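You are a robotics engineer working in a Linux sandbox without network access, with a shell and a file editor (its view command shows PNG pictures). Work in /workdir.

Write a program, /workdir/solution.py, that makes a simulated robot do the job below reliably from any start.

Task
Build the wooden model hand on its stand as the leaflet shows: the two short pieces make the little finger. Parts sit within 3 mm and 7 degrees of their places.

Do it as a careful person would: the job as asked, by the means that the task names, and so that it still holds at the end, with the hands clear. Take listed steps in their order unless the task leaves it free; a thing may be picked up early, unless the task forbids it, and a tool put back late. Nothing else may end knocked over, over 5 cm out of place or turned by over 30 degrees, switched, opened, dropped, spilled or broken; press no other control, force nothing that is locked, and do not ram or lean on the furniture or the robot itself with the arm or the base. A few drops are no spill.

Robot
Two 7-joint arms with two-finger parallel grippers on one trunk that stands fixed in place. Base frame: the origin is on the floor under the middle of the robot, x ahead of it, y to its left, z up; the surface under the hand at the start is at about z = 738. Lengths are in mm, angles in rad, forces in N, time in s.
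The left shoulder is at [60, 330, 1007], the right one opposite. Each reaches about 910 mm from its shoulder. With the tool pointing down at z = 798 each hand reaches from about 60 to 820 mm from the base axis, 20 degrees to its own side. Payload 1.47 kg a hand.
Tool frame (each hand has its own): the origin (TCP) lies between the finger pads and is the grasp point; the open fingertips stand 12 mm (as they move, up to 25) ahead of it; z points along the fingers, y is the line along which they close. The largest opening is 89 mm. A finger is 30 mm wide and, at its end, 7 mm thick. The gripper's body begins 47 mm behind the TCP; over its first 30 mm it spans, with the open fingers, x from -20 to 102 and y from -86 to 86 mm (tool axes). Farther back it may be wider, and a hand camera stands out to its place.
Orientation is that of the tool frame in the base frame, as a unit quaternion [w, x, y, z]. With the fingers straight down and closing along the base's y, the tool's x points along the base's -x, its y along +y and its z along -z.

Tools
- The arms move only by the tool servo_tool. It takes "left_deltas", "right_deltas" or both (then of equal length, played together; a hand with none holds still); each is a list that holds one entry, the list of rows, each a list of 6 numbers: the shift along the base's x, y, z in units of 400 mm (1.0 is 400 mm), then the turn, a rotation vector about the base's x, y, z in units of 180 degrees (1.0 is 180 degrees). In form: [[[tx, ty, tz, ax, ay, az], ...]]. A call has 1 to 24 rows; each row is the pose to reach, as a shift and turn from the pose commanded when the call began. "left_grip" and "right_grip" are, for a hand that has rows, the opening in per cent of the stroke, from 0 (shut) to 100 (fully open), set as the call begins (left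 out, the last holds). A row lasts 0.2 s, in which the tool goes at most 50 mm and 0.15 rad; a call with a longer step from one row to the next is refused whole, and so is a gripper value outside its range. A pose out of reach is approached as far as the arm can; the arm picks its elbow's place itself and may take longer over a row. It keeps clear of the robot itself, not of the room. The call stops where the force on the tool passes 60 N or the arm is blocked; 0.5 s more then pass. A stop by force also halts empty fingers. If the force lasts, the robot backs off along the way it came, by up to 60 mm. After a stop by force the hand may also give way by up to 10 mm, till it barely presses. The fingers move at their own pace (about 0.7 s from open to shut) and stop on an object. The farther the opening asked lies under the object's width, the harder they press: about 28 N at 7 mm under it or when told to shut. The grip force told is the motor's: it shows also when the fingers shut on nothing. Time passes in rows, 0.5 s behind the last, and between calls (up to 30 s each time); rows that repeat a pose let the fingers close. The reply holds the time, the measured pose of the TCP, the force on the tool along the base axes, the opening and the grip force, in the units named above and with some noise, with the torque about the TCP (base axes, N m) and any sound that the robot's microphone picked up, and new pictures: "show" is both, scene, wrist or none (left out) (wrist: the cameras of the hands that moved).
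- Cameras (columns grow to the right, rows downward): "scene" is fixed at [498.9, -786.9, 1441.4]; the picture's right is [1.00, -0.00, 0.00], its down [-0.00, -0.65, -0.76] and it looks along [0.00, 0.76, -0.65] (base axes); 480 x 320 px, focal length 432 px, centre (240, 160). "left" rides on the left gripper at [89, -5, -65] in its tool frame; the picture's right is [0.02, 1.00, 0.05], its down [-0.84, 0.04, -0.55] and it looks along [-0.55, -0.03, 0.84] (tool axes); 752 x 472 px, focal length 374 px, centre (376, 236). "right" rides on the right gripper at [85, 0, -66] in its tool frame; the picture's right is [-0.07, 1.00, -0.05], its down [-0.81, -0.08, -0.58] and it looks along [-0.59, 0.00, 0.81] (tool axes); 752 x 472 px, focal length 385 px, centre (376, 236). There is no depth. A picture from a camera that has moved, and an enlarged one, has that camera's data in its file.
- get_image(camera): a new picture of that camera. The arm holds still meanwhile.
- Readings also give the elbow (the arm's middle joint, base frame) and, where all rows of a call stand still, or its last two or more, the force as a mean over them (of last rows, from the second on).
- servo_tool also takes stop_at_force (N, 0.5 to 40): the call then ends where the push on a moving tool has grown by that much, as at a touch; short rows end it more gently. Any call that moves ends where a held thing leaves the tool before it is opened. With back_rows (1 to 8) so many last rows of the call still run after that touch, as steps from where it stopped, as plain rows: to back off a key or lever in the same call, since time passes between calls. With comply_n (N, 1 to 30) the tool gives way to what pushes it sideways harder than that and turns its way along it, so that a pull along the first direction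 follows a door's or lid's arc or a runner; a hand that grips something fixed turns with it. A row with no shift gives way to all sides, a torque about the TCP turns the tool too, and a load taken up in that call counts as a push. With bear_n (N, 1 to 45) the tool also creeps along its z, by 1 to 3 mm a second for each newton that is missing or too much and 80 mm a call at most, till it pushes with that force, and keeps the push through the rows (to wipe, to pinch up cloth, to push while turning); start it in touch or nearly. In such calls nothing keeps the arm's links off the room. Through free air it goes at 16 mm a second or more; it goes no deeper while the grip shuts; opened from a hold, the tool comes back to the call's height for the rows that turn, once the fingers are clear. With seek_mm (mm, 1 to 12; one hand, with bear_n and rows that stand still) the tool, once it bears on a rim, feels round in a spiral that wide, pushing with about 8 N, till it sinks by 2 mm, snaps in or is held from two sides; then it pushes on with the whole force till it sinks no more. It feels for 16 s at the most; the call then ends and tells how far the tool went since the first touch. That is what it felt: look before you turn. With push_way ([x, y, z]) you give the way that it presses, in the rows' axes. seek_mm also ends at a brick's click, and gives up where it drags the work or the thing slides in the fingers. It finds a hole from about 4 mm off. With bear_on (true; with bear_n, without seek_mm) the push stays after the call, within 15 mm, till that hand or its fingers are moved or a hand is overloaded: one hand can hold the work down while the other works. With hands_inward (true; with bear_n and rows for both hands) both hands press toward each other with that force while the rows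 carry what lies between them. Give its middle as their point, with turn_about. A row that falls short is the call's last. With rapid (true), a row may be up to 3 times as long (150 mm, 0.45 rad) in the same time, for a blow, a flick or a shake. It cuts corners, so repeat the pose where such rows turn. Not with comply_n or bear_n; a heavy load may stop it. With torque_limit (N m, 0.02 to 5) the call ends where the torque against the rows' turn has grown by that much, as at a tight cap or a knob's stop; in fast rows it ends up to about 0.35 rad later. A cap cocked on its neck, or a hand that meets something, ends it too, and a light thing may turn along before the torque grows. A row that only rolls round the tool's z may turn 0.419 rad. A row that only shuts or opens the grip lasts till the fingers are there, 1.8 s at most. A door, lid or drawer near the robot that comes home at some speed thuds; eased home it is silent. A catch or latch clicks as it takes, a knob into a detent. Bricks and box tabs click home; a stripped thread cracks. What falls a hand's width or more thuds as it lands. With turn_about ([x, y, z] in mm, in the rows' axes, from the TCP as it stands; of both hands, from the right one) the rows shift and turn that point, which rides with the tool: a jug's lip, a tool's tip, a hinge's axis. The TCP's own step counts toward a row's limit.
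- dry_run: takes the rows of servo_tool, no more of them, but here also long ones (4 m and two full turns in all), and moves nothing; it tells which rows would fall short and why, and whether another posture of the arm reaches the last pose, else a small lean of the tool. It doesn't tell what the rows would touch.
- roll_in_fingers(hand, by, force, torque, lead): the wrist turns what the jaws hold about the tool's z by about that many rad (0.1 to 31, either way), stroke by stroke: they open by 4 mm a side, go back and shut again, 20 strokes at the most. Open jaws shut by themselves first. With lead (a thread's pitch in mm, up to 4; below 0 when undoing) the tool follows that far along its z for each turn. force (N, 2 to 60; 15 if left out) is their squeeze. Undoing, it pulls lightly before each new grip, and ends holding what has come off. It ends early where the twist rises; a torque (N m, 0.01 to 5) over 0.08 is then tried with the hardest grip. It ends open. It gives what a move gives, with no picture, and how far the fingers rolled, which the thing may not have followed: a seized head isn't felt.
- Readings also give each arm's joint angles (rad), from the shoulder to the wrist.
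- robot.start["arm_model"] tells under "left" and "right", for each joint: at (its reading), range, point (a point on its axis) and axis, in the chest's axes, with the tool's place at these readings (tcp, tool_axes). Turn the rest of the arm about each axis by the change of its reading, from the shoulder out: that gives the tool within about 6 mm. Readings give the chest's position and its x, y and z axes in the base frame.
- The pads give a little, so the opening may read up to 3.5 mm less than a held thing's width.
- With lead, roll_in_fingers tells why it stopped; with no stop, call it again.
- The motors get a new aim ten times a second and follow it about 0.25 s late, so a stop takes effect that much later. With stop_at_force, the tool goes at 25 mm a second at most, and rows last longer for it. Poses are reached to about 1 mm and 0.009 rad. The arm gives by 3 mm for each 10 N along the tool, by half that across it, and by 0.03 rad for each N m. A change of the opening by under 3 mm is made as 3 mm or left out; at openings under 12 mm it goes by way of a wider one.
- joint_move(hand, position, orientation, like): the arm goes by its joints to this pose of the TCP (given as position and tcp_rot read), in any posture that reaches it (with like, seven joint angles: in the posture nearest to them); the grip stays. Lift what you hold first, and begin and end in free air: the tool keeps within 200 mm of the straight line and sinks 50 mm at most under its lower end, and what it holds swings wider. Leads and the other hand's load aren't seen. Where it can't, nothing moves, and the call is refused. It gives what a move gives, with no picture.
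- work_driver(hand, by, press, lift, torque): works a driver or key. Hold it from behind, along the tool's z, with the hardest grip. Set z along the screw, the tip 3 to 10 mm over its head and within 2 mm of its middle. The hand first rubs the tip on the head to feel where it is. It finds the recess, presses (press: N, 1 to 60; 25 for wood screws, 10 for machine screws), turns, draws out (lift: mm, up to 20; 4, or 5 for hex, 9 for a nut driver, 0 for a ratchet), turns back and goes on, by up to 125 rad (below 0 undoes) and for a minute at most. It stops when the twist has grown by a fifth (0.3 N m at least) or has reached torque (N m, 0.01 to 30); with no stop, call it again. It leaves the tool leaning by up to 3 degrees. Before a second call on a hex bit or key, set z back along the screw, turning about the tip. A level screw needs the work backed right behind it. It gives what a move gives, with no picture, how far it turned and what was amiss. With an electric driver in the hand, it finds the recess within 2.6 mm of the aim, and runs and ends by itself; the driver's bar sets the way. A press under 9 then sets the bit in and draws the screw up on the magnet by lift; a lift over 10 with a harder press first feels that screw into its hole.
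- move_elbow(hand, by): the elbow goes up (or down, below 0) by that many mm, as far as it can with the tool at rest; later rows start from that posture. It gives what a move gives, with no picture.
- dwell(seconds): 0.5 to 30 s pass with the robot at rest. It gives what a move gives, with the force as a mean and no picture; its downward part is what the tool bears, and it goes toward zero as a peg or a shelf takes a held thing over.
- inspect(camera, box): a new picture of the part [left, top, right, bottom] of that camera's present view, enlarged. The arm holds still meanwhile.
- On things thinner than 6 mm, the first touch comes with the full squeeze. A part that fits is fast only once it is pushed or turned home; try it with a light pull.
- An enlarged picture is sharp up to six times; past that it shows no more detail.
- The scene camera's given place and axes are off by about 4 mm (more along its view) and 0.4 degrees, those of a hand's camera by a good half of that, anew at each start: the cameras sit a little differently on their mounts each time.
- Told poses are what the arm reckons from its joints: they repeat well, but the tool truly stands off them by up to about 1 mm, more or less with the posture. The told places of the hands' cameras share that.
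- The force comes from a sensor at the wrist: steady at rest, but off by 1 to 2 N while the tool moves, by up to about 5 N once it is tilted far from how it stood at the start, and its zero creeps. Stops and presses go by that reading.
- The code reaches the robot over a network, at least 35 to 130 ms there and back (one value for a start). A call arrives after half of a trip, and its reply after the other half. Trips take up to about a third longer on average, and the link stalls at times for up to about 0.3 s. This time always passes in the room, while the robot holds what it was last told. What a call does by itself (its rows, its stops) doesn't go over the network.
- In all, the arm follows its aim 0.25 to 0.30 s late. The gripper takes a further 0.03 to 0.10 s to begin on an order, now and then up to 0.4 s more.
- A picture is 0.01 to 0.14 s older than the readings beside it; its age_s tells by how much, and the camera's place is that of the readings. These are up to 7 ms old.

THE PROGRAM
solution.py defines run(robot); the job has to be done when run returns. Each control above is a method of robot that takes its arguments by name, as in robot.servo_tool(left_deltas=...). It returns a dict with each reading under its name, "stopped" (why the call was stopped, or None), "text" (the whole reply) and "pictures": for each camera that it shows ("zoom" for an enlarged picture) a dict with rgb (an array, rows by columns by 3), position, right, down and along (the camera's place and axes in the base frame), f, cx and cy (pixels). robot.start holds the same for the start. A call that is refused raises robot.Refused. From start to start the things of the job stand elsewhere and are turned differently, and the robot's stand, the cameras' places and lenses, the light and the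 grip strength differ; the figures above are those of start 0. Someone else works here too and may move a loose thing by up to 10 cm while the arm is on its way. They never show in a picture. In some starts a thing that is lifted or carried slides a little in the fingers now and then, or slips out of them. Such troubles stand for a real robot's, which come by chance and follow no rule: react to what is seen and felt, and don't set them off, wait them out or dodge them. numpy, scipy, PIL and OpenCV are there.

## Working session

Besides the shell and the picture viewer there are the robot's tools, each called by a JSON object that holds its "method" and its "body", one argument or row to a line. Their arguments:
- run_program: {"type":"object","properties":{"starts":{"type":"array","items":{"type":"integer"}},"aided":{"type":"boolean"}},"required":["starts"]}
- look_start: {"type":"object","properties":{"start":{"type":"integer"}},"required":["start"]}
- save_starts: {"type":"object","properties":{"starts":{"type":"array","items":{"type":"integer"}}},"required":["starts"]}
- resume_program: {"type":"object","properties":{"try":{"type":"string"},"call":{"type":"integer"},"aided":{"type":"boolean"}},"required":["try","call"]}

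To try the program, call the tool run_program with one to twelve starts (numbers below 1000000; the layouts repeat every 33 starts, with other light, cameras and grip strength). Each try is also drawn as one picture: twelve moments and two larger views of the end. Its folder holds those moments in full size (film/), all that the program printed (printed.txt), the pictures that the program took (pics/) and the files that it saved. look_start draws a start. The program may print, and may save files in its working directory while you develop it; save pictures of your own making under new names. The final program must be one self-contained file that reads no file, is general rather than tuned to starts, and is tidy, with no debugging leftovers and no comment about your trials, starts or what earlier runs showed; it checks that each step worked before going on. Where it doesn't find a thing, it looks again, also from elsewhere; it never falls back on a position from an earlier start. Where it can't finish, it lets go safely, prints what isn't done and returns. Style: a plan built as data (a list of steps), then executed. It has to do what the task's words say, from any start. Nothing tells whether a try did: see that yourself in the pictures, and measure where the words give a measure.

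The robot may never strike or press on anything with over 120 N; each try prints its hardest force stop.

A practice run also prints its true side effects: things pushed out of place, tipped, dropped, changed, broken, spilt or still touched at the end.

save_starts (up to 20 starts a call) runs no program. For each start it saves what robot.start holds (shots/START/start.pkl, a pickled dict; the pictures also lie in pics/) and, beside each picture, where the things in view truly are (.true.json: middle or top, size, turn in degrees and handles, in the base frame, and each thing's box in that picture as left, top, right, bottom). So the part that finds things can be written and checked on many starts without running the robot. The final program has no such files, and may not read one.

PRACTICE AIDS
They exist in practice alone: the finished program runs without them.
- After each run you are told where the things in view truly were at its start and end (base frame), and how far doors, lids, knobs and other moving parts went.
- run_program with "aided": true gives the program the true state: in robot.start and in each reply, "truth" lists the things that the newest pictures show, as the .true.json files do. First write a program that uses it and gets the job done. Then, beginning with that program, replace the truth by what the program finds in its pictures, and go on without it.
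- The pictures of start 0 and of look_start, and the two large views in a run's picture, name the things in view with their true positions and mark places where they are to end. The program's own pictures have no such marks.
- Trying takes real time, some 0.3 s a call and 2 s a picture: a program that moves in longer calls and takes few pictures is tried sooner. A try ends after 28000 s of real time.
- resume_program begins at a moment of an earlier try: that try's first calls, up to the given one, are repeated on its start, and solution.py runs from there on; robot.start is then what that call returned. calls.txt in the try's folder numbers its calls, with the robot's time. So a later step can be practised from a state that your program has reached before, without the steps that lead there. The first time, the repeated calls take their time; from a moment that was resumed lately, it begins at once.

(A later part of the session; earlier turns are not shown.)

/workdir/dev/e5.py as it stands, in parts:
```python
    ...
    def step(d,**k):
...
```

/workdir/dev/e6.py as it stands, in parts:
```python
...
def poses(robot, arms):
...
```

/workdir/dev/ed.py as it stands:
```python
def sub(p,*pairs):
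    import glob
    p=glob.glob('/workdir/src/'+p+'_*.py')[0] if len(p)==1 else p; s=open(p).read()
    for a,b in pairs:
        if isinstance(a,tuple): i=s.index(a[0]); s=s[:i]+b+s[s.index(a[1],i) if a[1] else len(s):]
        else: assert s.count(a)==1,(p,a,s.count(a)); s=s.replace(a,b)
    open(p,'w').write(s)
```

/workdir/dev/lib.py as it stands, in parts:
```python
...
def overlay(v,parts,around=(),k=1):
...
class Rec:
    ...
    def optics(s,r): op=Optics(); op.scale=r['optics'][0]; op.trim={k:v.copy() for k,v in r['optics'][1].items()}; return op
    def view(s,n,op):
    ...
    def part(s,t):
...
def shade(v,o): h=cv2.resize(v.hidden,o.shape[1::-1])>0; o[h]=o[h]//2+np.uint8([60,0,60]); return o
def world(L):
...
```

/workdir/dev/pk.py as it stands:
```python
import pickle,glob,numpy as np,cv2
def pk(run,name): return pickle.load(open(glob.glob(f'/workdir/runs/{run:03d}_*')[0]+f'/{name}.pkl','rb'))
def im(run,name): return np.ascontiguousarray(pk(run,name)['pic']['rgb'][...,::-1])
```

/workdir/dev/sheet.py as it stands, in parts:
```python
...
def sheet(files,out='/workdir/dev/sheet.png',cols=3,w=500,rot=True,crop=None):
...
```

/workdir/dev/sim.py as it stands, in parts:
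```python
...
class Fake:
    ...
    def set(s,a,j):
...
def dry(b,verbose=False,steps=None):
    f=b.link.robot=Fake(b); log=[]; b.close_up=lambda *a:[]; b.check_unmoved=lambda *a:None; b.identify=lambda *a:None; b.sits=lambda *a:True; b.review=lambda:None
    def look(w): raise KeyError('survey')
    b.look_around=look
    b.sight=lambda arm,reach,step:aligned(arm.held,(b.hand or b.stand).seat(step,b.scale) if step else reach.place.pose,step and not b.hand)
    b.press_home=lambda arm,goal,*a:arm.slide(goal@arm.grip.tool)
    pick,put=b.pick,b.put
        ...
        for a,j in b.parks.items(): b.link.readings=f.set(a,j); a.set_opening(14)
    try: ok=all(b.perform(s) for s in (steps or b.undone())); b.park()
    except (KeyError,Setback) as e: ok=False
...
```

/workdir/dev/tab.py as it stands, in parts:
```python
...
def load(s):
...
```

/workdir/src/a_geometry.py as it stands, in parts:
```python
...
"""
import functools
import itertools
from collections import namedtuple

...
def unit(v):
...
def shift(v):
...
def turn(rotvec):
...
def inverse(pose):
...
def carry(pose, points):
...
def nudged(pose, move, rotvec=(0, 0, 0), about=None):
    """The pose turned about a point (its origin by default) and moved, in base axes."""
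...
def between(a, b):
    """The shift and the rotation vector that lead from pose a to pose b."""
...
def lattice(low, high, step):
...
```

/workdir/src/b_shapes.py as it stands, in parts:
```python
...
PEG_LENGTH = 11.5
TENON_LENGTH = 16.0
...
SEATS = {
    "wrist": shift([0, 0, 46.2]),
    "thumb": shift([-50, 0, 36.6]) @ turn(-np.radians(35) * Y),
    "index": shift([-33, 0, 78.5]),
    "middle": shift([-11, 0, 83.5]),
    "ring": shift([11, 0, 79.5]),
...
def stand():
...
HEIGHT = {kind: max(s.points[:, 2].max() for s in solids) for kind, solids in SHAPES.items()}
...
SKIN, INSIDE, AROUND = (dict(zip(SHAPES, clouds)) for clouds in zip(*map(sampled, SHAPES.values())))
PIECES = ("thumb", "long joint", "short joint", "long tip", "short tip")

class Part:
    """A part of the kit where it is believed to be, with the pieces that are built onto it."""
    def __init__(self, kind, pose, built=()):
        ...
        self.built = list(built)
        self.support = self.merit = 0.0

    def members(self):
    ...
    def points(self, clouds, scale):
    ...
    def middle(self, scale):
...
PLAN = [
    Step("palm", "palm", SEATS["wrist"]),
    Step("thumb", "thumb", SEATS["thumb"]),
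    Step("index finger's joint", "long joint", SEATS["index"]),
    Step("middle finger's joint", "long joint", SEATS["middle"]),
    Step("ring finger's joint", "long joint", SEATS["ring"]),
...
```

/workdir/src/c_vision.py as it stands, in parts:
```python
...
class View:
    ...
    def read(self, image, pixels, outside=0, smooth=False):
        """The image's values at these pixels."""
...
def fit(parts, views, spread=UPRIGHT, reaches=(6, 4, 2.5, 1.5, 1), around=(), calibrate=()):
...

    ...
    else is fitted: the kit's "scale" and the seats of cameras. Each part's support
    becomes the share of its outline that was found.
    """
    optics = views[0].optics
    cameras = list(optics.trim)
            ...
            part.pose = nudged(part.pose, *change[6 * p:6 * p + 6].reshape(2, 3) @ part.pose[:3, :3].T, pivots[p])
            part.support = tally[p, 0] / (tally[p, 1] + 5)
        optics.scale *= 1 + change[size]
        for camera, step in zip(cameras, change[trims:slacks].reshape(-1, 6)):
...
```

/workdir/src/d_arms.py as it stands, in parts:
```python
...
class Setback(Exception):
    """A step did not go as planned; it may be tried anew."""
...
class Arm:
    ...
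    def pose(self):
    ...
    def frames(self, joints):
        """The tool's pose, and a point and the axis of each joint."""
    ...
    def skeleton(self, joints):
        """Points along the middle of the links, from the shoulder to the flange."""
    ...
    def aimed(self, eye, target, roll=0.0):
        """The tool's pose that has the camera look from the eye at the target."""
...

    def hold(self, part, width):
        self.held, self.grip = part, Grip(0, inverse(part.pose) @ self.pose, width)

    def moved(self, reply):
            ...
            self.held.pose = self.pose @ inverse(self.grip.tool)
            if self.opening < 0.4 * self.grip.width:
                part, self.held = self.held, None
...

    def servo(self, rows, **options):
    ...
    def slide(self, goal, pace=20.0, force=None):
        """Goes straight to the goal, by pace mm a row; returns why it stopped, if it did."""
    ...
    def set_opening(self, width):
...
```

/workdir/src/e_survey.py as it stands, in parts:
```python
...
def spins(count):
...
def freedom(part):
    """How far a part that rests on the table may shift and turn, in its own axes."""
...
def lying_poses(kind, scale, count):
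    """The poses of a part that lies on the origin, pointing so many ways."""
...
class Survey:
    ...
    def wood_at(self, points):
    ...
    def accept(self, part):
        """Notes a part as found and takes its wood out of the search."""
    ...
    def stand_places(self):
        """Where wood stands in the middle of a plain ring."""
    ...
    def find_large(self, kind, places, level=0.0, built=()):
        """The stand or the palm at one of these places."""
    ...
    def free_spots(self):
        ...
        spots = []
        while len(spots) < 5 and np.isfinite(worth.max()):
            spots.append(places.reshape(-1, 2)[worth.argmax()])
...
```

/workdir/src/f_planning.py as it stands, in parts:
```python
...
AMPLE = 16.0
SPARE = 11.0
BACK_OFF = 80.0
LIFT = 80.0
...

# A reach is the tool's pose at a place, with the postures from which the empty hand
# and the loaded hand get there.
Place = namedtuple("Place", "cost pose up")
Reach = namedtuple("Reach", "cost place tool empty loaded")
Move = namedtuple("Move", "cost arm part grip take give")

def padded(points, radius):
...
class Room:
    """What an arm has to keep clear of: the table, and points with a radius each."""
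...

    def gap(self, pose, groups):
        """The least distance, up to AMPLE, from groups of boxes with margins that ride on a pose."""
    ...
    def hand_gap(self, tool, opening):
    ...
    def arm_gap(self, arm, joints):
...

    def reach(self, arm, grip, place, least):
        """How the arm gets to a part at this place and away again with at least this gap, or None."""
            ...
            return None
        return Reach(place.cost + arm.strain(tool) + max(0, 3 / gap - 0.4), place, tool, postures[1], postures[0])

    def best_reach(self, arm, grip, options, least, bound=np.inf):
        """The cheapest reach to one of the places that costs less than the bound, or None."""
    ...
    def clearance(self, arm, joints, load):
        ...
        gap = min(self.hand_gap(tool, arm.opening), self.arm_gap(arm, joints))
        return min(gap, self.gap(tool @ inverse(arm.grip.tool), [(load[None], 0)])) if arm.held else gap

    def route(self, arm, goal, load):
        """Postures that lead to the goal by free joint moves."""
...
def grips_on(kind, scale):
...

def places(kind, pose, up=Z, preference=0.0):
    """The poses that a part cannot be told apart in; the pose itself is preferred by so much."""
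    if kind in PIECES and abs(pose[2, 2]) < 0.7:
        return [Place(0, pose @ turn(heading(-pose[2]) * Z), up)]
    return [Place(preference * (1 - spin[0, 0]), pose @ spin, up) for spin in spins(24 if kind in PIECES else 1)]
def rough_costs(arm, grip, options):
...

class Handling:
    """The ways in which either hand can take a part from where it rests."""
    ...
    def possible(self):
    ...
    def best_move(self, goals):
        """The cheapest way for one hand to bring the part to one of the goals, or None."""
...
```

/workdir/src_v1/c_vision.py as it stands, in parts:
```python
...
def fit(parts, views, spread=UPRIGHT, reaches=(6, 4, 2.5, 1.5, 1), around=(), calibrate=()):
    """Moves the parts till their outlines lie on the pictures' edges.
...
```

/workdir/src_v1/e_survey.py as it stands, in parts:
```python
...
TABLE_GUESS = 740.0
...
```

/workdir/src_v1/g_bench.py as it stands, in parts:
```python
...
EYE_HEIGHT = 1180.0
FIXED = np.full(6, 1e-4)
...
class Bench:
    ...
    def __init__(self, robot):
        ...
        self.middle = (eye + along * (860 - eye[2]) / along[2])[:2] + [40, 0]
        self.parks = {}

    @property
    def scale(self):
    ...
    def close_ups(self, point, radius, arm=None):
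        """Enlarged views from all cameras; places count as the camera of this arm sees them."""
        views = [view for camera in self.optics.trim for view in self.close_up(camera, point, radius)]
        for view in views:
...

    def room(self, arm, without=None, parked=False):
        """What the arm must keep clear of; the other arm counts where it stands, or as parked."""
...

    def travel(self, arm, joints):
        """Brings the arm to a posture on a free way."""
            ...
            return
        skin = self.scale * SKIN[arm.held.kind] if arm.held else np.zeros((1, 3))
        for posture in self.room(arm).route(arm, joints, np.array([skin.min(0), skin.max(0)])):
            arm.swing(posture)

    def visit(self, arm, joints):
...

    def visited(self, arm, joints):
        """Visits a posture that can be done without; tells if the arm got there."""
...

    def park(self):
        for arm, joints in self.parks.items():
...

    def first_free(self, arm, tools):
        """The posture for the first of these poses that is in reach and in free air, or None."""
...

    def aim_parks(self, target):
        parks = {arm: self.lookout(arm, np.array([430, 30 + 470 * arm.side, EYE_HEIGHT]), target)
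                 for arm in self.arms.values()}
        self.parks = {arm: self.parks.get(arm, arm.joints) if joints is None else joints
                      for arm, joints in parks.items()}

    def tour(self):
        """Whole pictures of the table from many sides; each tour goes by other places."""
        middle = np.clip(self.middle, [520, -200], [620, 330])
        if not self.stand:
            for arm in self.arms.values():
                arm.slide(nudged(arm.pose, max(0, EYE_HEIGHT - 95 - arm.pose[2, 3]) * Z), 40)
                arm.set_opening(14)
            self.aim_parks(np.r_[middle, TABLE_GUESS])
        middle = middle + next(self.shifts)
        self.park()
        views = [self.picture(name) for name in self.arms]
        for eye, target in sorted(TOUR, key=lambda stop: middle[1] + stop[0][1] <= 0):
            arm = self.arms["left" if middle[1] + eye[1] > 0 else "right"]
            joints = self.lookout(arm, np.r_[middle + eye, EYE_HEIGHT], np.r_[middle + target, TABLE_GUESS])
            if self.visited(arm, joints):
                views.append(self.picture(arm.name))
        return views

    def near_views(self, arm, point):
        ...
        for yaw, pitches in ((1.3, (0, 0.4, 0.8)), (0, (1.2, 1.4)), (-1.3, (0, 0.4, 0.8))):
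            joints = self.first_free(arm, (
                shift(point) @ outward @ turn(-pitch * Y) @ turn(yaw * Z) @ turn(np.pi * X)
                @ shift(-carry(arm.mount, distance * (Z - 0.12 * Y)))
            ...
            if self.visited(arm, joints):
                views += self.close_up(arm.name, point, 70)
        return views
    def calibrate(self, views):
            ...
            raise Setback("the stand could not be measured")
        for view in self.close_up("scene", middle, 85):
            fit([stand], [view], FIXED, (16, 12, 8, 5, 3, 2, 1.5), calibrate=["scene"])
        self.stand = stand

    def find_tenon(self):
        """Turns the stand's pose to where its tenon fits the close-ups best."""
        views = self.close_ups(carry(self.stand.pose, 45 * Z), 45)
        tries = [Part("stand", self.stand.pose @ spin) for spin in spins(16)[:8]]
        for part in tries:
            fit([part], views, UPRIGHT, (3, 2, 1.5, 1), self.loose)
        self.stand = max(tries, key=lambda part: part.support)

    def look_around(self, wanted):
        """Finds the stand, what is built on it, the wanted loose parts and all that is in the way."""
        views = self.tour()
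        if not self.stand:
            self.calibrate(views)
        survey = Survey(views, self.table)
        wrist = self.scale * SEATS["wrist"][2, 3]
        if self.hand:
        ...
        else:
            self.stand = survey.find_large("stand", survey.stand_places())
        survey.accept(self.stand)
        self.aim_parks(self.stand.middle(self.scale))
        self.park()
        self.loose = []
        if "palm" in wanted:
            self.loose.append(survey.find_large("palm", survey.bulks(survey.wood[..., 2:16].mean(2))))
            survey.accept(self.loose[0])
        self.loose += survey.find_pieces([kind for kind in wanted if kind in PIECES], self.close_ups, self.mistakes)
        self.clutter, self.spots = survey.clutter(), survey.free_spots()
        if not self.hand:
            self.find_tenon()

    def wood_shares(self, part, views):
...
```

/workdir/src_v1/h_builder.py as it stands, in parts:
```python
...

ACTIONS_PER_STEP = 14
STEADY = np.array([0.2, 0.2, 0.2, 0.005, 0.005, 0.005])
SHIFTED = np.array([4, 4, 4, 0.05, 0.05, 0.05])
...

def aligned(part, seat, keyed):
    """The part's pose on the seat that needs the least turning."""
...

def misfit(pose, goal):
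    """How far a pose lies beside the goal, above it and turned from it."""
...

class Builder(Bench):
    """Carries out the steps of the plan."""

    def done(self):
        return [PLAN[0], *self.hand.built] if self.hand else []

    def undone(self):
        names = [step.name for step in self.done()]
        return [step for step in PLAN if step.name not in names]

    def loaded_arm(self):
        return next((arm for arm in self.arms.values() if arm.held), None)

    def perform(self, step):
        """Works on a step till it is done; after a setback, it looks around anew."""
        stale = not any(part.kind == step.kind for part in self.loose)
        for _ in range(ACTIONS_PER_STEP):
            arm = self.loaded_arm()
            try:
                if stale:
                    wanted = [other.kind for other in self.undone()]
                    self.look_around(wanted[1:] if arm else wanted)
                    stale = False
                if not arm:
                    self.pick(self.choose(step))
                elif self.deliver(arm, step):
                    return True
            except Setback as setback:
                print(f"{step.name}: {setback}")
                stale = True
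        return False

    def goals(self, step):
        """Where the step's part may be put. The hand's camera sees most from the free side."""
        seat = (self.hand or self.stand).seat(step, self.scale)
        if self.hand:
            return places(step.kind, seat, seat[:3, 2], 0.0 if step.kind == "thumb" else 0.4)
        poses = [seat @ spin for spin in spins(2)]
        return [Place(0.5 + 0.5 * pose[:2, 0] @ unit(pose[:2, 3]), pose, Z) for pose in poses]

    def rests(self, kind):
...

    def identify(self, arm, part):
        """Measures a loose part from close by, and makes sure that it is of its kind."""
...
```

```bash
cd /workdir && grep -h "calibrate s" runs/016_*/printed.txt | cut -c1-60; python3 - <<'EOF'
exec(open('/workdir/dev/lib.py').read())
ims=[]
for s in (1,2,3,4,5,9):
    R=Rec(s); r=[r for r in R.recs if r['who']=='calibrate'][-1]; op=R.optics(r); v=R.view(r['views'][0],op); ims.append(shade(v,overlay(v,[R.part(p) for p in r['after']])))
sheet(ims,cols=3,w=400,rot=False)
for L in range(33):
    b=world(L); print(L,b.lenses['scene']['position'].round() if hasattr(b.lenses['scene']['position'],'round') else np.round(b.lenses['scene']['position']),b.stand.pose[:2,3].round(),end=' | ')
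EOF
```

```text
[47 t77 c6]   calibrate s stand 0.82 d[ 0.  0. -0.] r[ 0. -0
[53 t88 c6]   calibrate s stand 0.84 d[-0. -0. -0.] r[-0.  0
[52 t79 c6]   calibrate s stand 0.09 d[ 0.  0. -0.] r[ 0. -0
[43 t64 c6]   calibrate s stand 0.83 d[0. 0. 0.] r[ 0. -0.  
[47 t68 c6]   calibrate s stand 0.84 d[-0.  0.  0.] r[0. 0. 
[41 t57 c6]   calibrate s stand 0.74 d[-0.  0.  0.] r[ 0.  0
0 [-134.  153. 1336.] [ 641. -176.] | 1 [ 697. -880. 1767.] [582. -74.] | 2 [ 601. -666. 1477.] [665.  28.] | 3 [ 894. -876. 1750.] [626. -80.] | 4 [ 711. -717. 1403.] [586. -46.] | 5 [ 719. -490. 1588.] [769.  13.] | 6 [1123. -396. 1339.] [613. 170.] | 7 [ 858. -557. 1485.] [624.  69.] | 8 [ 564. -614. 1544.] [ 661. -107.] | 9 [ 831. -154. 1590.] [596. 461.] | 10 [ 862. -332. 1577.] [621. 113.] | 11 [ 725. -706. 1489.] [630. -46.] | 12 [ 182. -638. 1455.] [ 362. -129.] | 13 [ 578. -957. 1684.] [687. -68.] | 14 [  553. -1170.  1518.] [ 602. -104.] | 15 [  218. -1910.  1966.] [621. -80.] | 16 [ 802. -423. 1571.] [710.  64.] | 17 [ 409.  115. 1724.] [602.  -3.] | 18 [-182.  -84. 1459.] [ 516. -197.] | 19 [ 512. -864. 1450.] [ 710. -211.] | 20 [ 695. -602. 1397.] [606. 149.] | 21 [-490.   85. 1676.] [654. 140.] | 22 [ 927. -936. 1544.] [650.  63.] | 23 [-177.  101. 1406.] [ 666. -207.] | 24 [1183. -602. 1616.] [620. 200.] | 25 [ -41.  198. 1576.] [700.   2.] | 26 [ 783. -499. 1635.] [700. -46.] | 27 [ 889. -371. 1391.] [575. 241.] | 28 [ 794. -792. 1429.] [ 715. -100.] | 29 [ 845. -632. 1478.] [586.   6.] | 30 [ 278. -991. 1572.] [534. -98.] | 31 [ 971. -398. 1603.] [367. 166.] | 32 [  -3. -202. 1555.] [ 591. -113.] | 
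```

View /workdir/dev/sheet.png

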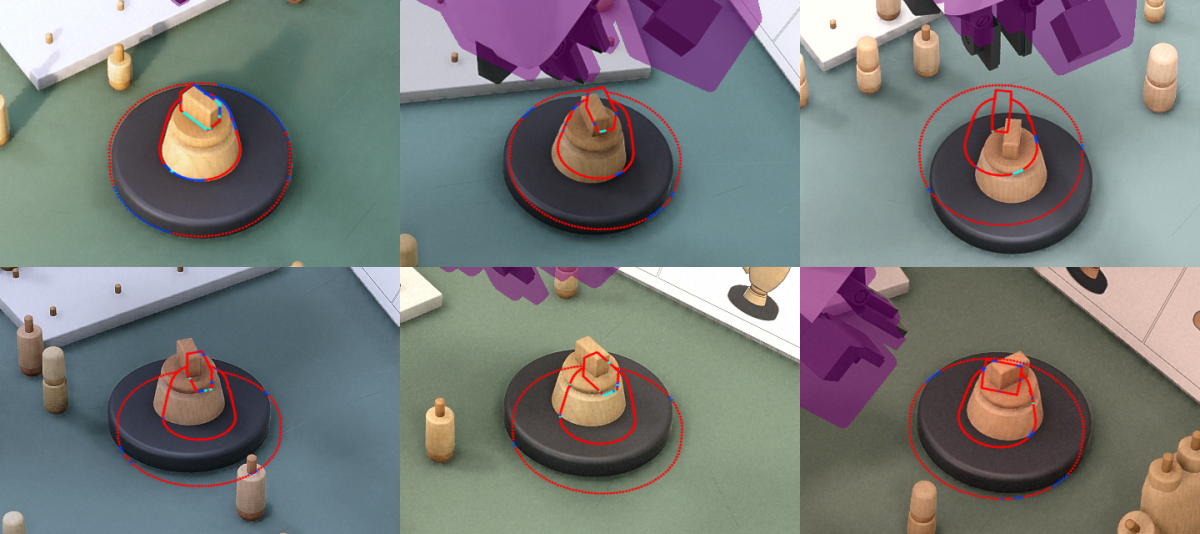

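```bash
cd /workdir && cat > /tmp/e.py <<'EOF'
import sys; sys.path.insert(0,'/workdir/dev')
from ed import sub
sub('f',
('''# A reach is the tool's pose at a place, with the postures from which the empty hand
# and the loaded hand get there.
''','''# A reach is the tool's pose at a place and three postures: those from which the loaded
# hand and the empty hand get there, and that at the place itself.
'''),
('"cost place tool empty loaded"','"cost place tool loaded empty there"'),
('place, tool, postures[1], postures[0])','place, tool, *postures)'),
('''def places(kind, pose, up=Z, preference=0.0):
    """The poses that a part cannot be told apart in; the pose itself is preferred by so much."""
    if kind in PIECES and abs(pose[2, 2]) < 0.7:
''','''def places(kind, pose, preference=0.0):
    """The poses that a part cannot be told apart in; the pose itself is preferred by so much."""
    up = pose[:3, 2] if pose[2, 2] > 0.7 else Z
    if kind in PIECES and abs(pose[2, 2]) < 0.7:
'''))
sub('g',
('''        self.parks = {}
''','''        self.parks = {}
        self.cameras = list(self.arms)
'''),
('for camera in self.optics.trim for view','for camera in self.cameras for view'),
(('    def room(','    def travel('),'''    def room(self, arm, without=None, others=None):
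        """What the arm must keep clear of; the other arm counts as parked, or in these postures."""
        other = self.other(arm)
        clouds = [padded(part.points(SKIN, self.scale), 0) for part in self.parts() if part is not without]
        for joints in others or [self.parks.get(other, other.joints)]:
            hand = carry(other.frames(joints)[0], [[0, 0, 20], [0, 0, -50], [0, 0, -130], [85, 0, -90]])
            clouds += [padded(other.skeleton(joints), 80), padded(hand, 80)]
        return Room(self.table, [self.clutter, *clouds])

'''),
('''        for posture in self.room(arm).route(arm, joints, np.array([skin.min(0), skin.max(0)])):
''','''        room = self.room(arm, others=[self.other(arm).joints])
        for posture in room.route(arm, joints, np.array([skin.min(0), skin.max(0)])):
'''),
(('    def first_free(','    def tour('),'''    def aim_parks(self, target):
        """Parks the hands at the sides, looking at the target and, if possible, out of the scene's way."""
        beam = padded(np.linspace(self.lenses["scene"]["position"], target + 60 * Z, 40), 70)
        for arm in self.arms.values():
            room = self.room(arm)
            tools = [tool for x in (430, 320, 210)
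                     for tool in arm.lookouts(np.array([x, 30 + 470 * arm.side, EYE_HEIGHT]), target)]
            options = itertools.chain(room.plus(beam).postures(arm, tools), room.postures(arm, tools))
            self.parks[arm] = next(options, self.parks.get(arm, arm.joints))

    def watch(self, arm, point, others=None):
        """Sends an idle arm to look at a point from across the palm; tells if it got there."""
        x, y = (self.hand or self.stand).pose[:3, :2].T
        y = y * np.sign(y @ (arm.shoulder - point))
        tools = (arm.aimed(point + distance * unit(side * y + skew * x + rise * Z), point, roll)
                 for skew in (0, 0.5, -0.5, 1, -1) for side in (1, -1) for rise in (0.5, 0.9)
                 for distance in (280, 360) for roll in (0, 1.2, -1.2, 2.4, -2.4))
        for joints in itertools.islice(self.room(arm, others=others).postures(arm, tools), 3):
            with contextlib.suppress(Setback):
                self.travel(arm, joints)
                return True
        return False

'''),
(('    def visited(','    def park('),'''    def visited(self, arm, tools):
        """Visits one of these poses, if it can; tells if the arm got there."""
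        for joints in itertools.islice(self.room(arm).postures(arm, tools), 2):
            with contextlib.suppress(Setback):
                self.visit(arm, joints)
                return True
        return False

'''),
('''            joints = self.lookout(arm, np.r_[middle + eye, EYE_HEIGHT], np.r_[middle + target, TABLE_GUESS])
            if self.visited(arm, joints):
''','''            if self.visited(arm, arm.lookouts(np.r_[middle + eye, EYE_HEIGHT], np.r_[middle + target, TABLE_GUESS])):
'''),
(('            joints = self.first_free(arm, (\n','                views += self.close_up(arm.name, point, 70)'),'''            if self.visited(arm, (shift(point) @ outward @ turn(-pitch * Y) @ turn(yaw * Z) @ turn(np.pi * X)
                                  @ shift(-carry(arm.mount, distance * (Z - 0.12 * Y)))
                                  for distance in (230, 300, 400) for pitch in pitches)):
'''),
('''        for view in self.close_up("scene", middle, 85):
            fit([stand], [view], FIXED, (16, 12, 8, 5, 3, 2, 1.5), calibrate=["scene"])
        self.stand = stand
''','''        self.stand = stand

    def calibrate_scene(self):
        """Takes the fixed camera into use if its true direction can be found from the parts."""
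        views = self.close_up("scene", self.stand.middle(self.scale), 130)
        parts = [Part(part.kind, part.pose, part.built) for part in self.parts()[:2]]
        for tilt in sorted(lattice([-2, -2], [2, 2], 1) * 0.008, key=np.linalg.norm) if views else ():
            self.optics.trim["scene"] = np.r_[0, 0, 0, tilt, 0]
            fit(parts, views, FIXED, (12, 9, 7, 5, 3, 2, 1.5), calibrate=["scene"])
            if max(part.support for part in parts) > 0.55:
                self.cameras.append("scene")
                return
        self.optics.trim["scene"] = np.zeros(6)
'''),
('''        if not self.hand:
            self.find_tenon()
''','''        if "scene" not in self.cameras:
            self.calibrate_scene()
        if not self.hand:
            self.find_tenon()
'''))
sub('a',('import functools\n','import contextlib\nimport functools\n'))
sub('d',('''    def hold(''','''    def lookouts(self, eye, target):
        away = unit((eye - self.shoulder) * [1, 1, 0])
        return (self.aimed(eye + out * away, target, roll) for out in (0, 40, -40, 90, -100) for roll in (0, 0.8, -0.8))

    def hold('''))
sub('f',('''    def gap(self, pose''','''    def plus(self, cloud):
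        return Room(self.table, [np.c_[self.points.T, self.radii], cloud])

    def gap(self, pose'''),
('''    def reach(self''','''    def postures(self, arm, tools):
        """The postures for those of the poses that are in reach and in free air."""
        for tool in tools:
            joints = arm.posture(tool) if self.hand_gap(tool, 40) >= AMPLE else None
            if joints is not None and self.arm_gap(arm, joints) >= AMPLE:
                yield joints

    def reach(self'''))
sub('h',
(('STEADY =','def aligned('),'''SEEN, SURE = 0.35, 0.68

# How far a part may be from where it is believed to be: shifts, then turns, in its own axes.
STEADY = np.array([0.2, 0.2, 0.2, 0.005, 0.005, 0.005])
SLID = np.array([4, 0.2, 4, 0.005, 0.1, 0.005])
RELEASED = np.array([4, 4, 4, 0.02, 0.02, 0.02])
MOUNTED = np.array([4, 4, 2, 0.01, 0.01, 0.05])


'''),
(('def misfit(','class Builder'),'''def misfit(pose, goal, up):
    """How far a pose lies beside the goal, above it and turned from it."""
    move, rotvec = between(goal, pose)
    return np.linalg.norm(np.cross(move, up)), move @ up, np.linalg.norm(rotvec)


def far_apart(pose, planned):
    move, rotvec = between(pose, planned)
    return np.linalg.norm(move) > 5 or np.linalg.norm(rotvec) > 0.12


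'''),
(('    def goals(','    def identify('),'''    def handling(self, part, pose=None):
        """How the part can be taken where it is, or once it has been put down in this pose."""
        rooms = {arm: self.room(arm, part) for arm in self.arms.values()}
        return Handling(rooms, part if pose is None else Part(part.kind, pose), self.scale)

    def shut_in(self, pose):
        """The loose pieces that a hand built in this pose would keep the fingers from."""
        for part in self.loose:
            if part.kind in PIECES and np.linalg.norm(between(pose, part.pose)[0]) < 150:
                last = max(index for index, step in enumerate(PLAN) if step.kind == part.kind)
                hand = padded(Part("palm", pose, PLAN[1:last]).points(SKIN, self.scale), 3)
                rooms = {arm: self.room(arm, part).plus(hand) for arm in self.arms.values()}
                if not Handling(rooms, part, self.scale).possible():
                    yield part

    def goals(self, step):
        """Where the step's part may be put. The hand's camera sees most from the free side."""
        seat = (self.hand or self.stand).seat(step, self.scale)
        if self.hand:
            return places(step.kind, seat, 0.0 if step.kind == "thumb" else 0.4)
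        return [Place(0.5 + 0.5 * pose[:2, 0] @ unit(pose[:2, 3]) + 5 * len(list(self.shut_in(pose))), pose, Z)
                for pose in (seat, seat @ turn(np.pi * Z))]

    def rests(self, part, goals):
        """Places on the table from which the part can go on to the goals: standing, else lying."""
        standing = []
        for spot, spin in itertools.product(self.spots, spins(1 if part.kind in PIECES else 6)):
            if self.handling(part, shift(spot) @ spin).best_move(goals, any_will_do=True):
                standing.append(places(part.kind, shift(spot) @ spin))
                yield standing[-1]
        if standing and part.pose[2, 2] < 0.7:
            for spot, pose in itertools.product(self.spots[:2], lying_poses(part.kind, self.scale, 6)):
                if self.handling(part, shift(spot) @ pose).best_move(standing[0], any_will_do=True):
                    yield places(part.kind, shift(spot) @ pose)

    def detour(self, handling, goals):
        """A move that takes the part to a handier place on the table, or None."""
        rests = self.rests(handling.part, goals) if handling.possible() else ()
        return next(filter(None, map(handling.best_move, rests)), None)

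    def choose(self, step):
        """Plans the step's next move: straight to the seat, else by way of the table."""
        handlings = [self.handling(part) for part in self.loose if part.kind == step.kind]
        if not handlings:
            raise Setback(f"no {step.kind} is in sight")
        goals = self.goals(step)
        moves = list(filter(None, (handling.best_move(goals) for handling in handlings)))
        if moves:
            move = min(moves, key=lambda move: (move.part.pose[2, 2] > 0.7, move.cost))
            asides = () if self.hand else (self.handling(part).best_move(places(part.kind, shift(spot)))
                                           for part in self.shut_in(move.give.place.pose) for spot in self.spots)
            return next(filter(None, asides), move)
        for move in filter(None, (self.detour(handling, goals) for handling in handlings)):
            return move
        raise Setback(f"no grip on the {step.kind} is in reach")

'''))
EOF
python3 /tmp/e.py
```

```text
(no output)
```

```bash
cd /workdir && cat > /tmp/e.py <<'EOF'
import sys; sys.path.insert(0,'/workdir/dev')
from ed import sub
sub('a',('from collections import namedtuple','from collections import Counter, namedtuple'))
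sub('b',('''PIECES = ("thumb"''','''BOX = {kind: np.array([[skin.min(0), skin.max(0)]]) for kind, skin in SKIN.items()}
PIECES = ("thumb"'''),
('''        self.support = self.merit = 0.0
''','''        self.support = self.evidence = self.merit = 0.0

    @property
    def upright(self):
        return self.pose[2, 2] > 0.7

    def copy(self):
        return Part(self.kind, self.pose, self.built)
'''))
sub('c',('''            part.support = tally[p, 0] / (tally[p, 1] + 5)
''','''            part.support, part.evidence = tally[p, 0] / (tally[p, 1] + 5), tally[p] @ [1, -0.4]
'''),
('''    becomes the share of its outline that was found.
    """
''','''    becomes the share of its outline that was found; its evidence also grows with the length.
    """
    if not views:
        return
'''))
sub('d',('self.opening < 0.4 * self.grip.width','self.opening < 1.2'))
sub('e',('len(spots) < 5','len(spots) < 7'))
sub('f',
('''[(load[None], 0)]''','''[(load, 0)]'''),
('"cost arm part grip take give"','"cost part arm grip take give"'),
(('class Handling:',None),'''class Access:
    """How each hand, with each grip, gets to a part at one of some places; worked out as needed."""

    def __init__(self, rooms, part, grips, options, least):
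        self.rooms, self.part, self.options, self.least = rooms, part, options, least
        self.holds = list(itertools.product(rooms, grips))
        self.costs = np.array([grip.cost / 2 + rough_costs(arm, grip, options).min() + 0.25 for arm, grip in self.holds])
        self.reaches = {}

    def work_out(self, index):
        arm, grip = self.holds[index]
        reach = self.reaches[index] = self.rooms[arm].best_reach(arm, grip, self.options, self.least)
        self.costs[index] = grip.cost / 2 + reach.cost if reach else np.inf

    def move_to(self, goal):
        """About the cheapest way for one hand to bring the part from here to the goal, or None."""
        while True:
            costs = self.costs + goal.costs
            index = costs.argmin()
            if np.isinf(costs[index]):
                return None
            if index in self.reaches and index in goal.reaches:
                return Move(costs[index], self.part, *self.holds[index], self.reaches[index], goal.reaches[index])
            (goal if index in self.reaches else self).work_out(index)

    def possible(self):
        return bool(self.move_to(self))
'''))
sub('g',
('''        skin = self.scale * SKIN[arm.held.kind] if arm.held else np.zeros((1, 3))
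''',''),
('np.array([skin.min(0), skin.max(0)])):','arm.held and self.scale * BOX[arm.held.kind]):'),
('[Part(part.kind, part.pose, part.built) for part in self.parts()[:2]]','[part.copy() for part in self.parts()[:2]]'),
(('        wrist = self.scale','        survey.accept(self.stand)'),'''        self.stand = survey.find_large("stand", survey.stand_places())
        if survey.wood_at(carry(self.stand.pose, lattice([-4, -4, 76], [4, 4, 104], 4))).mean() > 0.4:
            wrist, built = self.scale * SEATS["wrist"][2, 3], self.hand.built if self.hand else ()
            self.hand = survey.find_large("palm", [self.stand.pose[:2, 3]], wrist, built)
            self.stand.pose = self.hand.pose @ shift(-wrist * Z)
            survey.accept(self.hand)
        else:
            self.hand = None
'''),
('''    def look_around(self, wanted):
        """Finds the stand, what is built on it, the wanted loose parts and all that is in the way."""
''','''    def find_stand(self):
        """Looks over the table and finds the stand and what is built on it; returns the survey."""
'''),
('''        self.loose = []
        if "palm" in wanted''','''        return survey

    def find_loose(self, survey, wanted):
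        """Finds the wanted parts on the table, and all else that is in the way."""
        self.loose = []
        if "palm" in wanted'''),
)
sub('h',
(('class Builder',None),'''class Builder(Bench):
    """Carries out the steps of the plan."""

    def undone(self):
        names = [step.name for step in (PLAN[0], *self.hand.built)] if self.hand else []
        return [step for step in PLAN if step.name not in names]

    def loaded_arm(self):
        return next((arm for arm in self.arms.values() if arm.held), None)

    def execute(self):
        """Works on the first step that is not done; after a setback, it takes stock anew."""
        actions, setbacks, stale = Counter(), Counter(), True
        while self.undone():
            step, arm = self.undone()[0], self.loaded_arm()
            actions[step.name] += 1
            if actions[step.name] > ACTIONS_PER_STEP or max(setbacks.values(), default=0) > REPEATS:
                return
            try:
                if stale:
                    self.take_stock(step)
                    stale = False
                elif arm:
                    self.deliver(arm, step)
                else:
                    self.pick(self.choose(step))
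                if not self.undone():
                    self.review()
            except Setback as setback:
                print(f"{step.name}: {setback}")
                setbacks[step.name, str(setback)] += 1
                stale = True

    def take_stock(self, step):
        """Finds out where everything is, and what of the hand is built."""
        survey = self.find_stand()
        if self.hand and step.kind in PIECES:
            self.review()
            piece = self.locate(Part(step.kind, self.hand.seat(step, self.scale)))
            if piece.support > SURE and self.sits(piece, step):
                self.hand.built.append(step)
            self.park()
        wanted = [other.kind for other in self.undone()]
        if self.loaded_arm():
            wanted.remove(self.loaded_arm().held.kind)
        self.find_loose(survey, wanted)

    def access(self, part, options, least=1.8, extra=np.zeros((0, 4))):
        rooms = {arm: self.room(arm, part).plus(extra) for arm in self.arms.values()}
        return Access(rooms, part, grips_on(part.kind, self.scale), options, least)

    def shut_in(self, pose):
        """The loose pieces that a hand built in this pose would keep the fingers from."""
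        for part in self.loose:
            if part.kind in PIECES and np.linalg.norm(between(pose, part.pose)[0]) < ELBOW_ROOM:
                last = max(index for index, step in enumerate(PLAN) if step.kind == part.kind)
                hand = padded(Part("palm", pose, PLAN[1:last]).points(SKIN, self.scale), 3)
                if not self.access(part, places(part.kind, part.pose), extra=hand).possible():
                    yield part

    def goal(self, part, step):
        """Where the step's part may be put. The hand's camera sees most from the free side."""
        seat = (self.hand or self.stand).seat(step, self.scale)
        if self.hand:
            options = places(step.kind, seat, 0.0 if step.kind == "thumb" else 0.4)
        else:
            options = [Place(0.5 + 0.5 * pose[:2, 0] @ unit(pose[:2, 3]) + 5 * len(list(self.shut_in(pose))), pose, Z)
                       for pose in (seat, seat @ turn(np.pi * Z))]
        return self.access(part, options, 0.8)

    def table_places(self, part, poses):
        """The free places on the table at which the part has room in one of these poses."""
        room = self.room(self.arms["left"], part)
        for spot, pose in itertools.product(self.spots, poses):
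            if room.gap(shift(spot + 12 * Z) @ pose, [(self.scale * BOX[part.kind], 0)]) > 8:
                yield self.access(part, places(part.kind, shift(spot) @ pose), 2.0)

    def rests(self, part, goal):
        """Places on the table from which the part can go on to the goal, or else out of the way."""
        standing = None
        for rest in self.table_places(part, spins(1 if part.kind in PIECES else 6)):
            distance = np.linalg.norm(between(rest.options[0].pose, self.stand.pose)[0])
            if rest.move_to(goal) if goal else distance > ELBOW_ROOM:
                standing = standing or rest
                yield rest
        if standing and not part.upright:
            lying = self.table_places(part, lying_poses(part.kind, self.scale, 6))
            yield from (rest for rest in lying if rest.move_to(standing))

    def choose(self, step):
        """Plans the step's next move: straight to the seat, else by way of the table."""
        sources = [self.access(part, places(part.kind, part.pose)) for part in self.loose if part.kind == step.kind]
        if not sources:
            raise Setback(f"no {step.kind} is in sight")
        goal = self.goal(sources[0].part if len(sources) == 1 else sources[0].part.copy(), step)
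        best = None
        for source in sorted(sources, key=lambda source: source.part.upright):
            move = source.move_to(goal)
            if not move and source.possible():
                move = next(filter(None, map(source.move_to, self.rests(source.part, goal))), None)
                if move:
                    return move
            if move and not (best and (best.cost < move.cost or not best.part.upright)):
                best = move
        if not best:
            raise Setback(f"no grip on the {step.kind} is in reach")
        for part in () if self.hand else self.shut_in(best.give.place.pose):
            source = self.access(part, places(part.kind, part.pose))
            for move in filter(None, map(source.move_to, self.rests(part, None))):
                return move
        return best

    def identify(self, arm, part):
        """Measures a loose part from close by, and makes sure that it is of its kind."""
        views = self.close_ups(part.middle(self.scale), 15 + 0.6 * HEIGHT[part.kind], arm)
        around = [other for other in self.parts() if other is not part]
        fit([part], views, freedom(part), (8, 6, 4, 2.5, 1.5, 1), around)
        rivals = [Part(kind, part.pose) for kind in PIECES if part.kind in PIECES]
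        if not part.upright:
            rivals = [Part(rival.kind, part.pose @ shift(self.scale * HEIGHT[part.kind] / 2 * Z) @ turn(flip * X)
                           @ shift(-self.scale * HEIGHT[rival.kind] / 2 * Z)) for rival in rivals for flip in (0, np.pi)]
        for rival in rivals:
            fit([rival], views, freedom(rival), (4, 2, 1, 1), around)
        best = max([part, *rivals], key=lambda rival: rival.support)
        if best.support < SEEN or best.kind != part.kind:
            self.mistakes.append(part)
            raise Setback(f"what was taken for the {part.kind} does not look like it from close by")
        part.pose = best.pose

    def pick(self, move):
        """Takes the part and lifts it, unless it turns out to lie elsewhere than planned."""
        _, part, arm, grip, take, _ = move
        part.pose = take.place.pose
        arm.set_opening(grip.width + SPARE)
        self.visit(arm, take.empty)
        self.check_unmoved()
        self.identify(arm, part)
        if far_apart(part.pose, take.place.pose):
            return
        hover = arm.pose
        try:
            arm.slide(part.pose @ grip.tool @ shift((10 - BACK_OFF) * Z))
            if arm.slide(part.pose @ grip.tool, 5, force=8):
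                raise Setback(f"the hand met something on its way to the {part.kind}")
            views = self.close_up(arm.name, part.middle(self.scale), 15 + 0.6 * HEIGHT[part.kind])
            seen = part.copy()
            fit([seen], views, freedom(part), around=[other for other in self.parts() if other is not part])
            if seen.evidence < -10 and seen.support < 0.2:
                raise Setback(f"the {part.kind} is not between the fingers")
            aside = carry(inverse(arm.pose), (seen if seen.support > SEEN else part).middle(self.scale))[1]
            if abs(aside) > 0.7 and part.kind in PIECES:
                arm.slide(arm.pose @ shift(np.clip(aside, -4, 4) * Y))
            arm.set_opening(0)
            if not -4.5 < arm.opening - grip.width < 2:
                arm.set_opening(grip.width + SPARE)
                raise Setback(f"the fingers did not close on the {part.kind}")
        except Setback:
            arm.slide(hover)
            raise
        self.loose.remove(part)
        arm.hold(seen if seen.support > SURE else part, grip.width)
        arm.servo([(height * take.place.up, np.zeros(3)) for height in (2, 5, 9, 14, 22, 35, 50, 65, LIFT)])

    def deliver(self, arm, step):
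        """Puts the held part on its seat, or else on the table."""
        room = self.room(arm)
        goal = self.goal(arm.held, step) if arm.held.kind == step.kind else None
        for access in filter(None, itertools.chain([goal], self.rests(arm.held, goal))):
            reach = room.best_reach(arm, arm.grip, access.options, 0.1)
            if reach:
                self.put(arm, reach, step if access is goal else None)
                return
        self.let_go(arm)
        raise Setback("another grip is needed")

    def measure(self, arm, parts, point, radius):
        """Copies of the held part and its base, fitted to close-ups; the part may have slid."""
        views = self.close_ups(point, radius, arm)
        around = [part for part in self.parts() if part not in parts]

        def fitted(spread, slid=0, swung=0):
            tries = [part.copy() for part in parts]
            tries[0].pose = nudged(tries[0].pose, -slid * Z, swung * arm.pose[:3, 1], carry(arm.pose, 12 * Z))
            fit(tries, views, [spread, MOUNTED][:len(parts)], (7, 5, 3.5, 2.5, 1.5, 1, 1), around)
            return tries

        steady = fitted(STEADY)
        if steady[0].support > SURE + 0.08:
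            return steady
        slid = max((fitted(SLID, *start) for start in itertools.product((0, 8, 16), (0, 0.3, -0.3))),
                   key=lambda tries: tries[0].evidence)
        better = slid[0].support > max(steady[0].support + 0.06, 0.55) and slid[0].evidence > steady[0].evidence
        return slid if better else steady

    def sight(self, arm, reach, step, closely=False):
        """Measures the held part against what it goes onto; returns the pose that it is to reach."""
        held, base = arm.held, self.hand or self.stand
        parts = [held, base] if step else [held]
        low, high = reach.place.pose[:3, 3], held.middle(self.scale)
        point, radius = (low + high) / 2, 30 + np.linalg.norm(high - low) / 2
        found = self.measure(arm, parts, point, radius)
        unsure = min(part.support for part in found) < SURE or far_apart(found[0].pose, held.pose, 0.3)
        if (closely or unsure and found[-1].support > 0.2) and self.watch(self.other(arm), low + 20 * Z, reach[3:]):
            found = self.measure(arm, parts, point, radius)
        if step and found[1].support < SEEN:
            raise Setback(f"the {base.kind} is no longer where it was")
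        if found[0].support < SEEN:
            return None
        for part, fitted in zip(parts, found):
            part.pose = fitted.pose
        arm.hold(held, arm.grip.width)
        return aligned(held, base.seat(step, self.scale) if step else reach.place.pose, held.kind not in PIECES)

    def put(self, arm, reach, step):
        """Sets the held part on the step's seat or on the table, unless the reach has to be planned anew."""
        held, up = arm.held, reach.place.up
        pin = self.scale * (0 if not step else PEG_LENGTH if self.hand else TENON_LENGTH)
        self.visit(arm, reach.loaded)
        goal = self.sight(arm, reach, step)
        if goal is None:
            self.let_go(arm)
            raise Setback(f"the {held.kind} cannot be made out in the fingers")
        if far_apart(goal @ arm.grip.tool, reach.tool):
            return
        try:
            arm.slide(nudged(goal, (LIFT - 8) * up) @ arm.grip.tool)
            goal = self.set_down(arm, reach, step, goal, pin)
        except Setback:
            arm.slide(nudged(arm.pose, (LIFT - misfit(held.pose, goal, up)[1]) * up), 10)
            raise
        arm.held = None
        arm.set_opening(arm.grip.width + SPARE)
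        arm.servo([(-back * arm.pose[:3, 2], np.zeros(3)) for back in (3, 8, 16, 28, 42, 60, BACK_OFF)])
        part = self.locate(Part(held.kind, goal), arm) if step else Part(held.kind, goal)
        if step and part.support < SEEN:
            raise Setback(f"the {held.kind} is not on its seat")
        if not (step and self.sits(part, step)):
            self.loose.append(part)
        elif self.hand:
            self.hand.built.append(step)
        else:
            self.hand = part

    def set_down(self, arm, reach, step, goal, pin):
        """Lines the held part up just over its pin and presses it home; returns where it is then."""
        up, stuck = reach.place.up, False
        for count in range(6):
            if arm.slide(nudged(goal, (pin + 4) * up) @ arm.grip.tool, 5, force=7) and not stuck:
                arm.slide(nudged(arm.pose, 10 * up), 5)
            goal = self.sight(arm, reach, step, stuck)
            if goal is None or far_apart(goal @ arm.grip.tool, reach.tool, 2):
                break
            aside, above, turned = misfit(arm.held.pose, goal, up)
            if aside < 1.0 + 0.3 * count and turned < 0.03 + 0.01 * count and above < pin + 9:
                if self.press_home(arm, goal, up, pin):
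                    return goal
                stuck = True
        raise Setback(f"the {arm.held.kind} does not go onto its place")

    def press_home(self, arm, goal, up, pin):
        """Lowers the held part onto its pin, and feels for the hole if it stops on top; tells if it is home."""
        def gap():
            return misfit(arm.held.pose, goal, up)[1]

        def lower(height, force):
            aside = goal[:3, 3] + gap() * up - arm.held.pose[:3, 3]
            depths = np.linspace(0.5, gap() - height, int(np.clip((gap() - height) / 1.8, 0, 20)) + 3)
            arm.servo([(aside - depth * up, np.zeros(3)) for depth in depths], stop_at_force=force)

        lower(pin + 1, 4)
        lower(-2, 9 if pin else 3)
        if pin and gap() > pin - 4:
            arm.servo([(np.zeros(3), np.zeros(3))] * 2, bear_n=8, seek_mm=3, push_way=(-up).tolist())
        if 1.5 < gap() < pin - 3:
            arm.slide(nudged(arm.pose, -(gap() + 6) * up), 2, force=12)
        return gap() < 2.5

    def locate(self, part, arm=None):
        """A copy of a part that should be on the stand or the hand, fitted to close-ups."""
        base = self.hand or self.stand

        def fitted():
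            found = [part.copy(), base.copy()]
            views = self.close_ups(part.pose[:3, 3], 20 + HEIGHT[part.kind], arm)
            fit(found, views, [RELEASED, MOUNTED], (4, 2.5, 1.5, 1, 1), set(self.parts()) - {base})
            return found

        found = fitted()
        unsure = found[0].support < SURE or far_apart(found[0].pose, part.pose, 0.5)
        if arm and unsure and self.watch(self.other(arm), part.middle(self.scale), [arm.joints]):
            found = fitted()
        if found[1].support > SEEN:
            base.pose = found[1].pose
        return found[0]

    def sits(self, part, step):
        seat = (self.hand or self.stand).seat(step, self.scale)
        move, rotvec = between(part.pose, aligned(part, seat, False))
        return np.linalg.norm(move) < 3 and np.linalg.norm(rotvec) < np.radians(7)

    def let_go(self, arm):
        """Lowers the held part onto a free spot till it touches, and opens the fingers."""
        lowest = arm.held.points(SKIN, self.scale)[:, 2].min()
        self.visited(arm, (nudged(arm.pose, spot + 70 * Z - [*arm.pose[:2, 3], lowest], yaw * Z)
                           for spot in self.spots for yaw in (0, 0.8, -0.8)))
        arm.slide(nudged(arm.pose, (self.table - arm.pose[2, 3]) * Z), 5, force=4)
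        arm.held = None
        arm.set_opening(arm.grip.width + SPARE)
        arm.slide(arm.pose @ shift(-40 * Z), 10)
        arm.slide(nudged(arm.pose, LIFT * Z))

    def review(self):
        """With the hands clear, strikes from the built pieces those whose places show empty."""
        self.park()
        point = carry(self.hand.pose, 100 * Z)
        for arm in sorted(self.arms.values(), key=lambda arm: -arm.side * point[1]):
            if not arm.held and self.watch(arm, point):
                views = self.close_up(arm.name, point, 95)
                self.hand.built = [step for step in self.hand.built if max(self.wood_shares(
                    Part(step.kind, self.hand.seat(step, self.scale)), views), default=1) > 0.4]
                return

    def leave(self):
        """Lets go of anything still held, and takes the hands away."""
        try:
            if self.loaded_arm():
                self.let_go(self.loaded_arm())
            self.park()
        except Setback as setback:
            print(setback)


def run(robot):
    builder = Builder(robot)
    builder.execute()
    builder.leave()
    undone = [step.name for step in builder.undone()]
    print("Not done: " + ", ".join(undone) if undone else "The hand is built.")
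'''),
('''def far_apart(pose, planned):
    move, rotvec = between(pose, planned)
    return np.linalg.norm(move) > 5 or np.linalg.norm(rotvec) > 0.12
''','''def far_apart(pose, planned, leeway=1.0):
    move, rotvec = between(pose, planned)
    return np.linalg.norm(move) > 5 * leeway or np.linalg.norm(rotvec) > 0.12 * leeway
'''),
('ACTIONS_PER_STEP = 14','ACTIONS_PER_STEP = 30\nREPEATS = 3\nELBOW_ROOM = 150.0'))
sub('/workdir/dev/sim.py',
("b.sits=lambda *a:True; b.review=lambda:None","b.review=lambda:None\n    def loc(p,*a): p.support=1; return p\n    b.locate=loc; cnt=[0]"),
("    def look(w): raise KeyError('survey')\n    b.look_around=look","    def look(w):\n        cnt[0]+=1\n        if cnt[0]>1: raise KeyError('survey')\n    b.take_stock=look"),
("b.sight=lambda arm,reach,step:","b.sight=lambda arm,reach,step,c=0:"),("step and not b.hand)","arm.held.kind=='palm')"),
("arm.slide(goal@arm.grip.tool)","not arm.slide(goal@arm.grip.tool)"),
("ok=all(b.perform(s) for s in (steps or b.undone())); b.park()","b.execute(); ok=not b.undone(); b.park()"))
EOF
python3 /tmp/e.py; (timeout 570 python3 dev/sim.py 12 3 9 13 14 15 16 17 18 19 20 21 22 23 24 > /tmp/a.txt 2>&1 &) ; timeout 570 python3 dev/sim.py 1 7 11 25 26 27 28 29 30 31 32; cat /tmp/a.txt
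```

```text
1 ok   56s j37 r20p/8.2 r40/0.4 r20/0.5 r0/0.8 r20/1.5 l40/3.6 r20/0.5 l20/1.3 r20/1.6 l0/1.5
7 ok   16s j36 l60/2.9 r20/0.2 l0/0.1 l0/0.8 l20/1.6 l0/2.4 l20/0.1 l0/0.6 l20/1.1 l0/1.7
11 ok   24s j25 r40/4.8 r20/0.3 r20/0.2 r20/0.8 r0/1.4 r0/3.5 r20/0.1 r20/0.9 r20/1.0 r0/2.0
25 ok   19s j33 r40/0.9 l40/0.5 l40/0.7 r40/1.9 r40/2.2 r20/4.2 l40/0.5 r40/1.6 r40/1.7 r20/1.9
26 ok   12s j35 r20/2.0 r60/0.8 r40/1.2 l40/1.6 r40/1.7 l40/3.2 r40/1.0 r40/1.6 l40/1.5 l20/1.7
27 ok   32s j27 l20/2.1 l40/0.5 l20/1.0 l0/1.3 l0/1.3 l0/2.4 l40/0.7 l20/1.7 l40/1.8 l40/2.6
28 ok   21s j31 r20/1.9 r0/0.3 r20/0.5 r20/1.3 r20/3.3 r20/5.9 r40/0.4 r20/1.4 r20/2.3 l75/4.1
29 ok   24s j33 r20/0.7 r40/0.6 r40/0.8 r0/1.2 l40/2.0 l0/3.3 r20/0.4 r0/1.3 r0/1.2 l0/1.6
30 ok   10s j26 r0/0.6 r0/0.3 r0/0.6 r0/1.0 l0/1.5 r0/1.7 r0/0.4 r0/0.6 r0/0.7 r0/1.1
31 ok   8s j28 l60p/8.3 l0/0.3 l20/0.6 l0/0.8 l0/0.8 l0/1.5 l20/0.4 l0/0.7 l0/0.7 l0/1.1
32 ok   12s j31 l40/0.6 r40/0.4 r0/0.9 r0/1.2 r40/1.7 r20/2.9 l40/0.9 r0/1.2 r0/1.2 r0/1.8
ring finger's tip: no grip on the long tip is in reach
12 FAIL 8s j19 l0/0.6 r0/0.4 r20/0.4 r0/0.7 r0/0.9 r0/2.7 r0/0.3 r0/0.8
ring finger's tip: no grip on the long tip is in reach
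3 FAIL 16s j25 r20p/7.3 l20/0.2 l20/0.5 l20/1.2 r20/1.9 l20/6.2 l20/0.2 r0/1.1
9 ok   16s j28 l0/2.1 l40/0.8 l0/0.7 l20/1.6 l20/2.3 l0/1.8 l20/0.7 l0/0.9 l0/0.9 l90_/3.9
13 ok   28s j38 r20/1.0 l20/0.1 l40/0.5 r40/1.7 r20/1.7 r60/4.2 l40/0.4 r40/1.6 r40/1.6 r40/3.1
14 ok   26s j33 r20/0.7 r20/0.1 r0/0.5 r0/1.0 r40/2.1 r0/1.5 r0/0.5 r0/0.8 r0/0.6 r0/0.8
15 ok   36s j37 r20/0.7 r40/0.6 l40/0.5 r0/1.2 r60/4.3 r20/3.3 l20/0.5 r0/1.3 r0/1.2 r0/1.4
16 ok   29s j40 r60/2.8 r20/0.2 l40/0.6 r40/1.9 r40/4.7 l20/5.9 r40/0.3 r40/1.8 l60/2.7 l60/4.8
17 ok   17s j31 r0/0.8 r20/0.2 r20/0.8 l20/2.0 l20/2.4 r0/2.0 r20/0.3 l20/1.5 l20/1.5 r0/1.4
```

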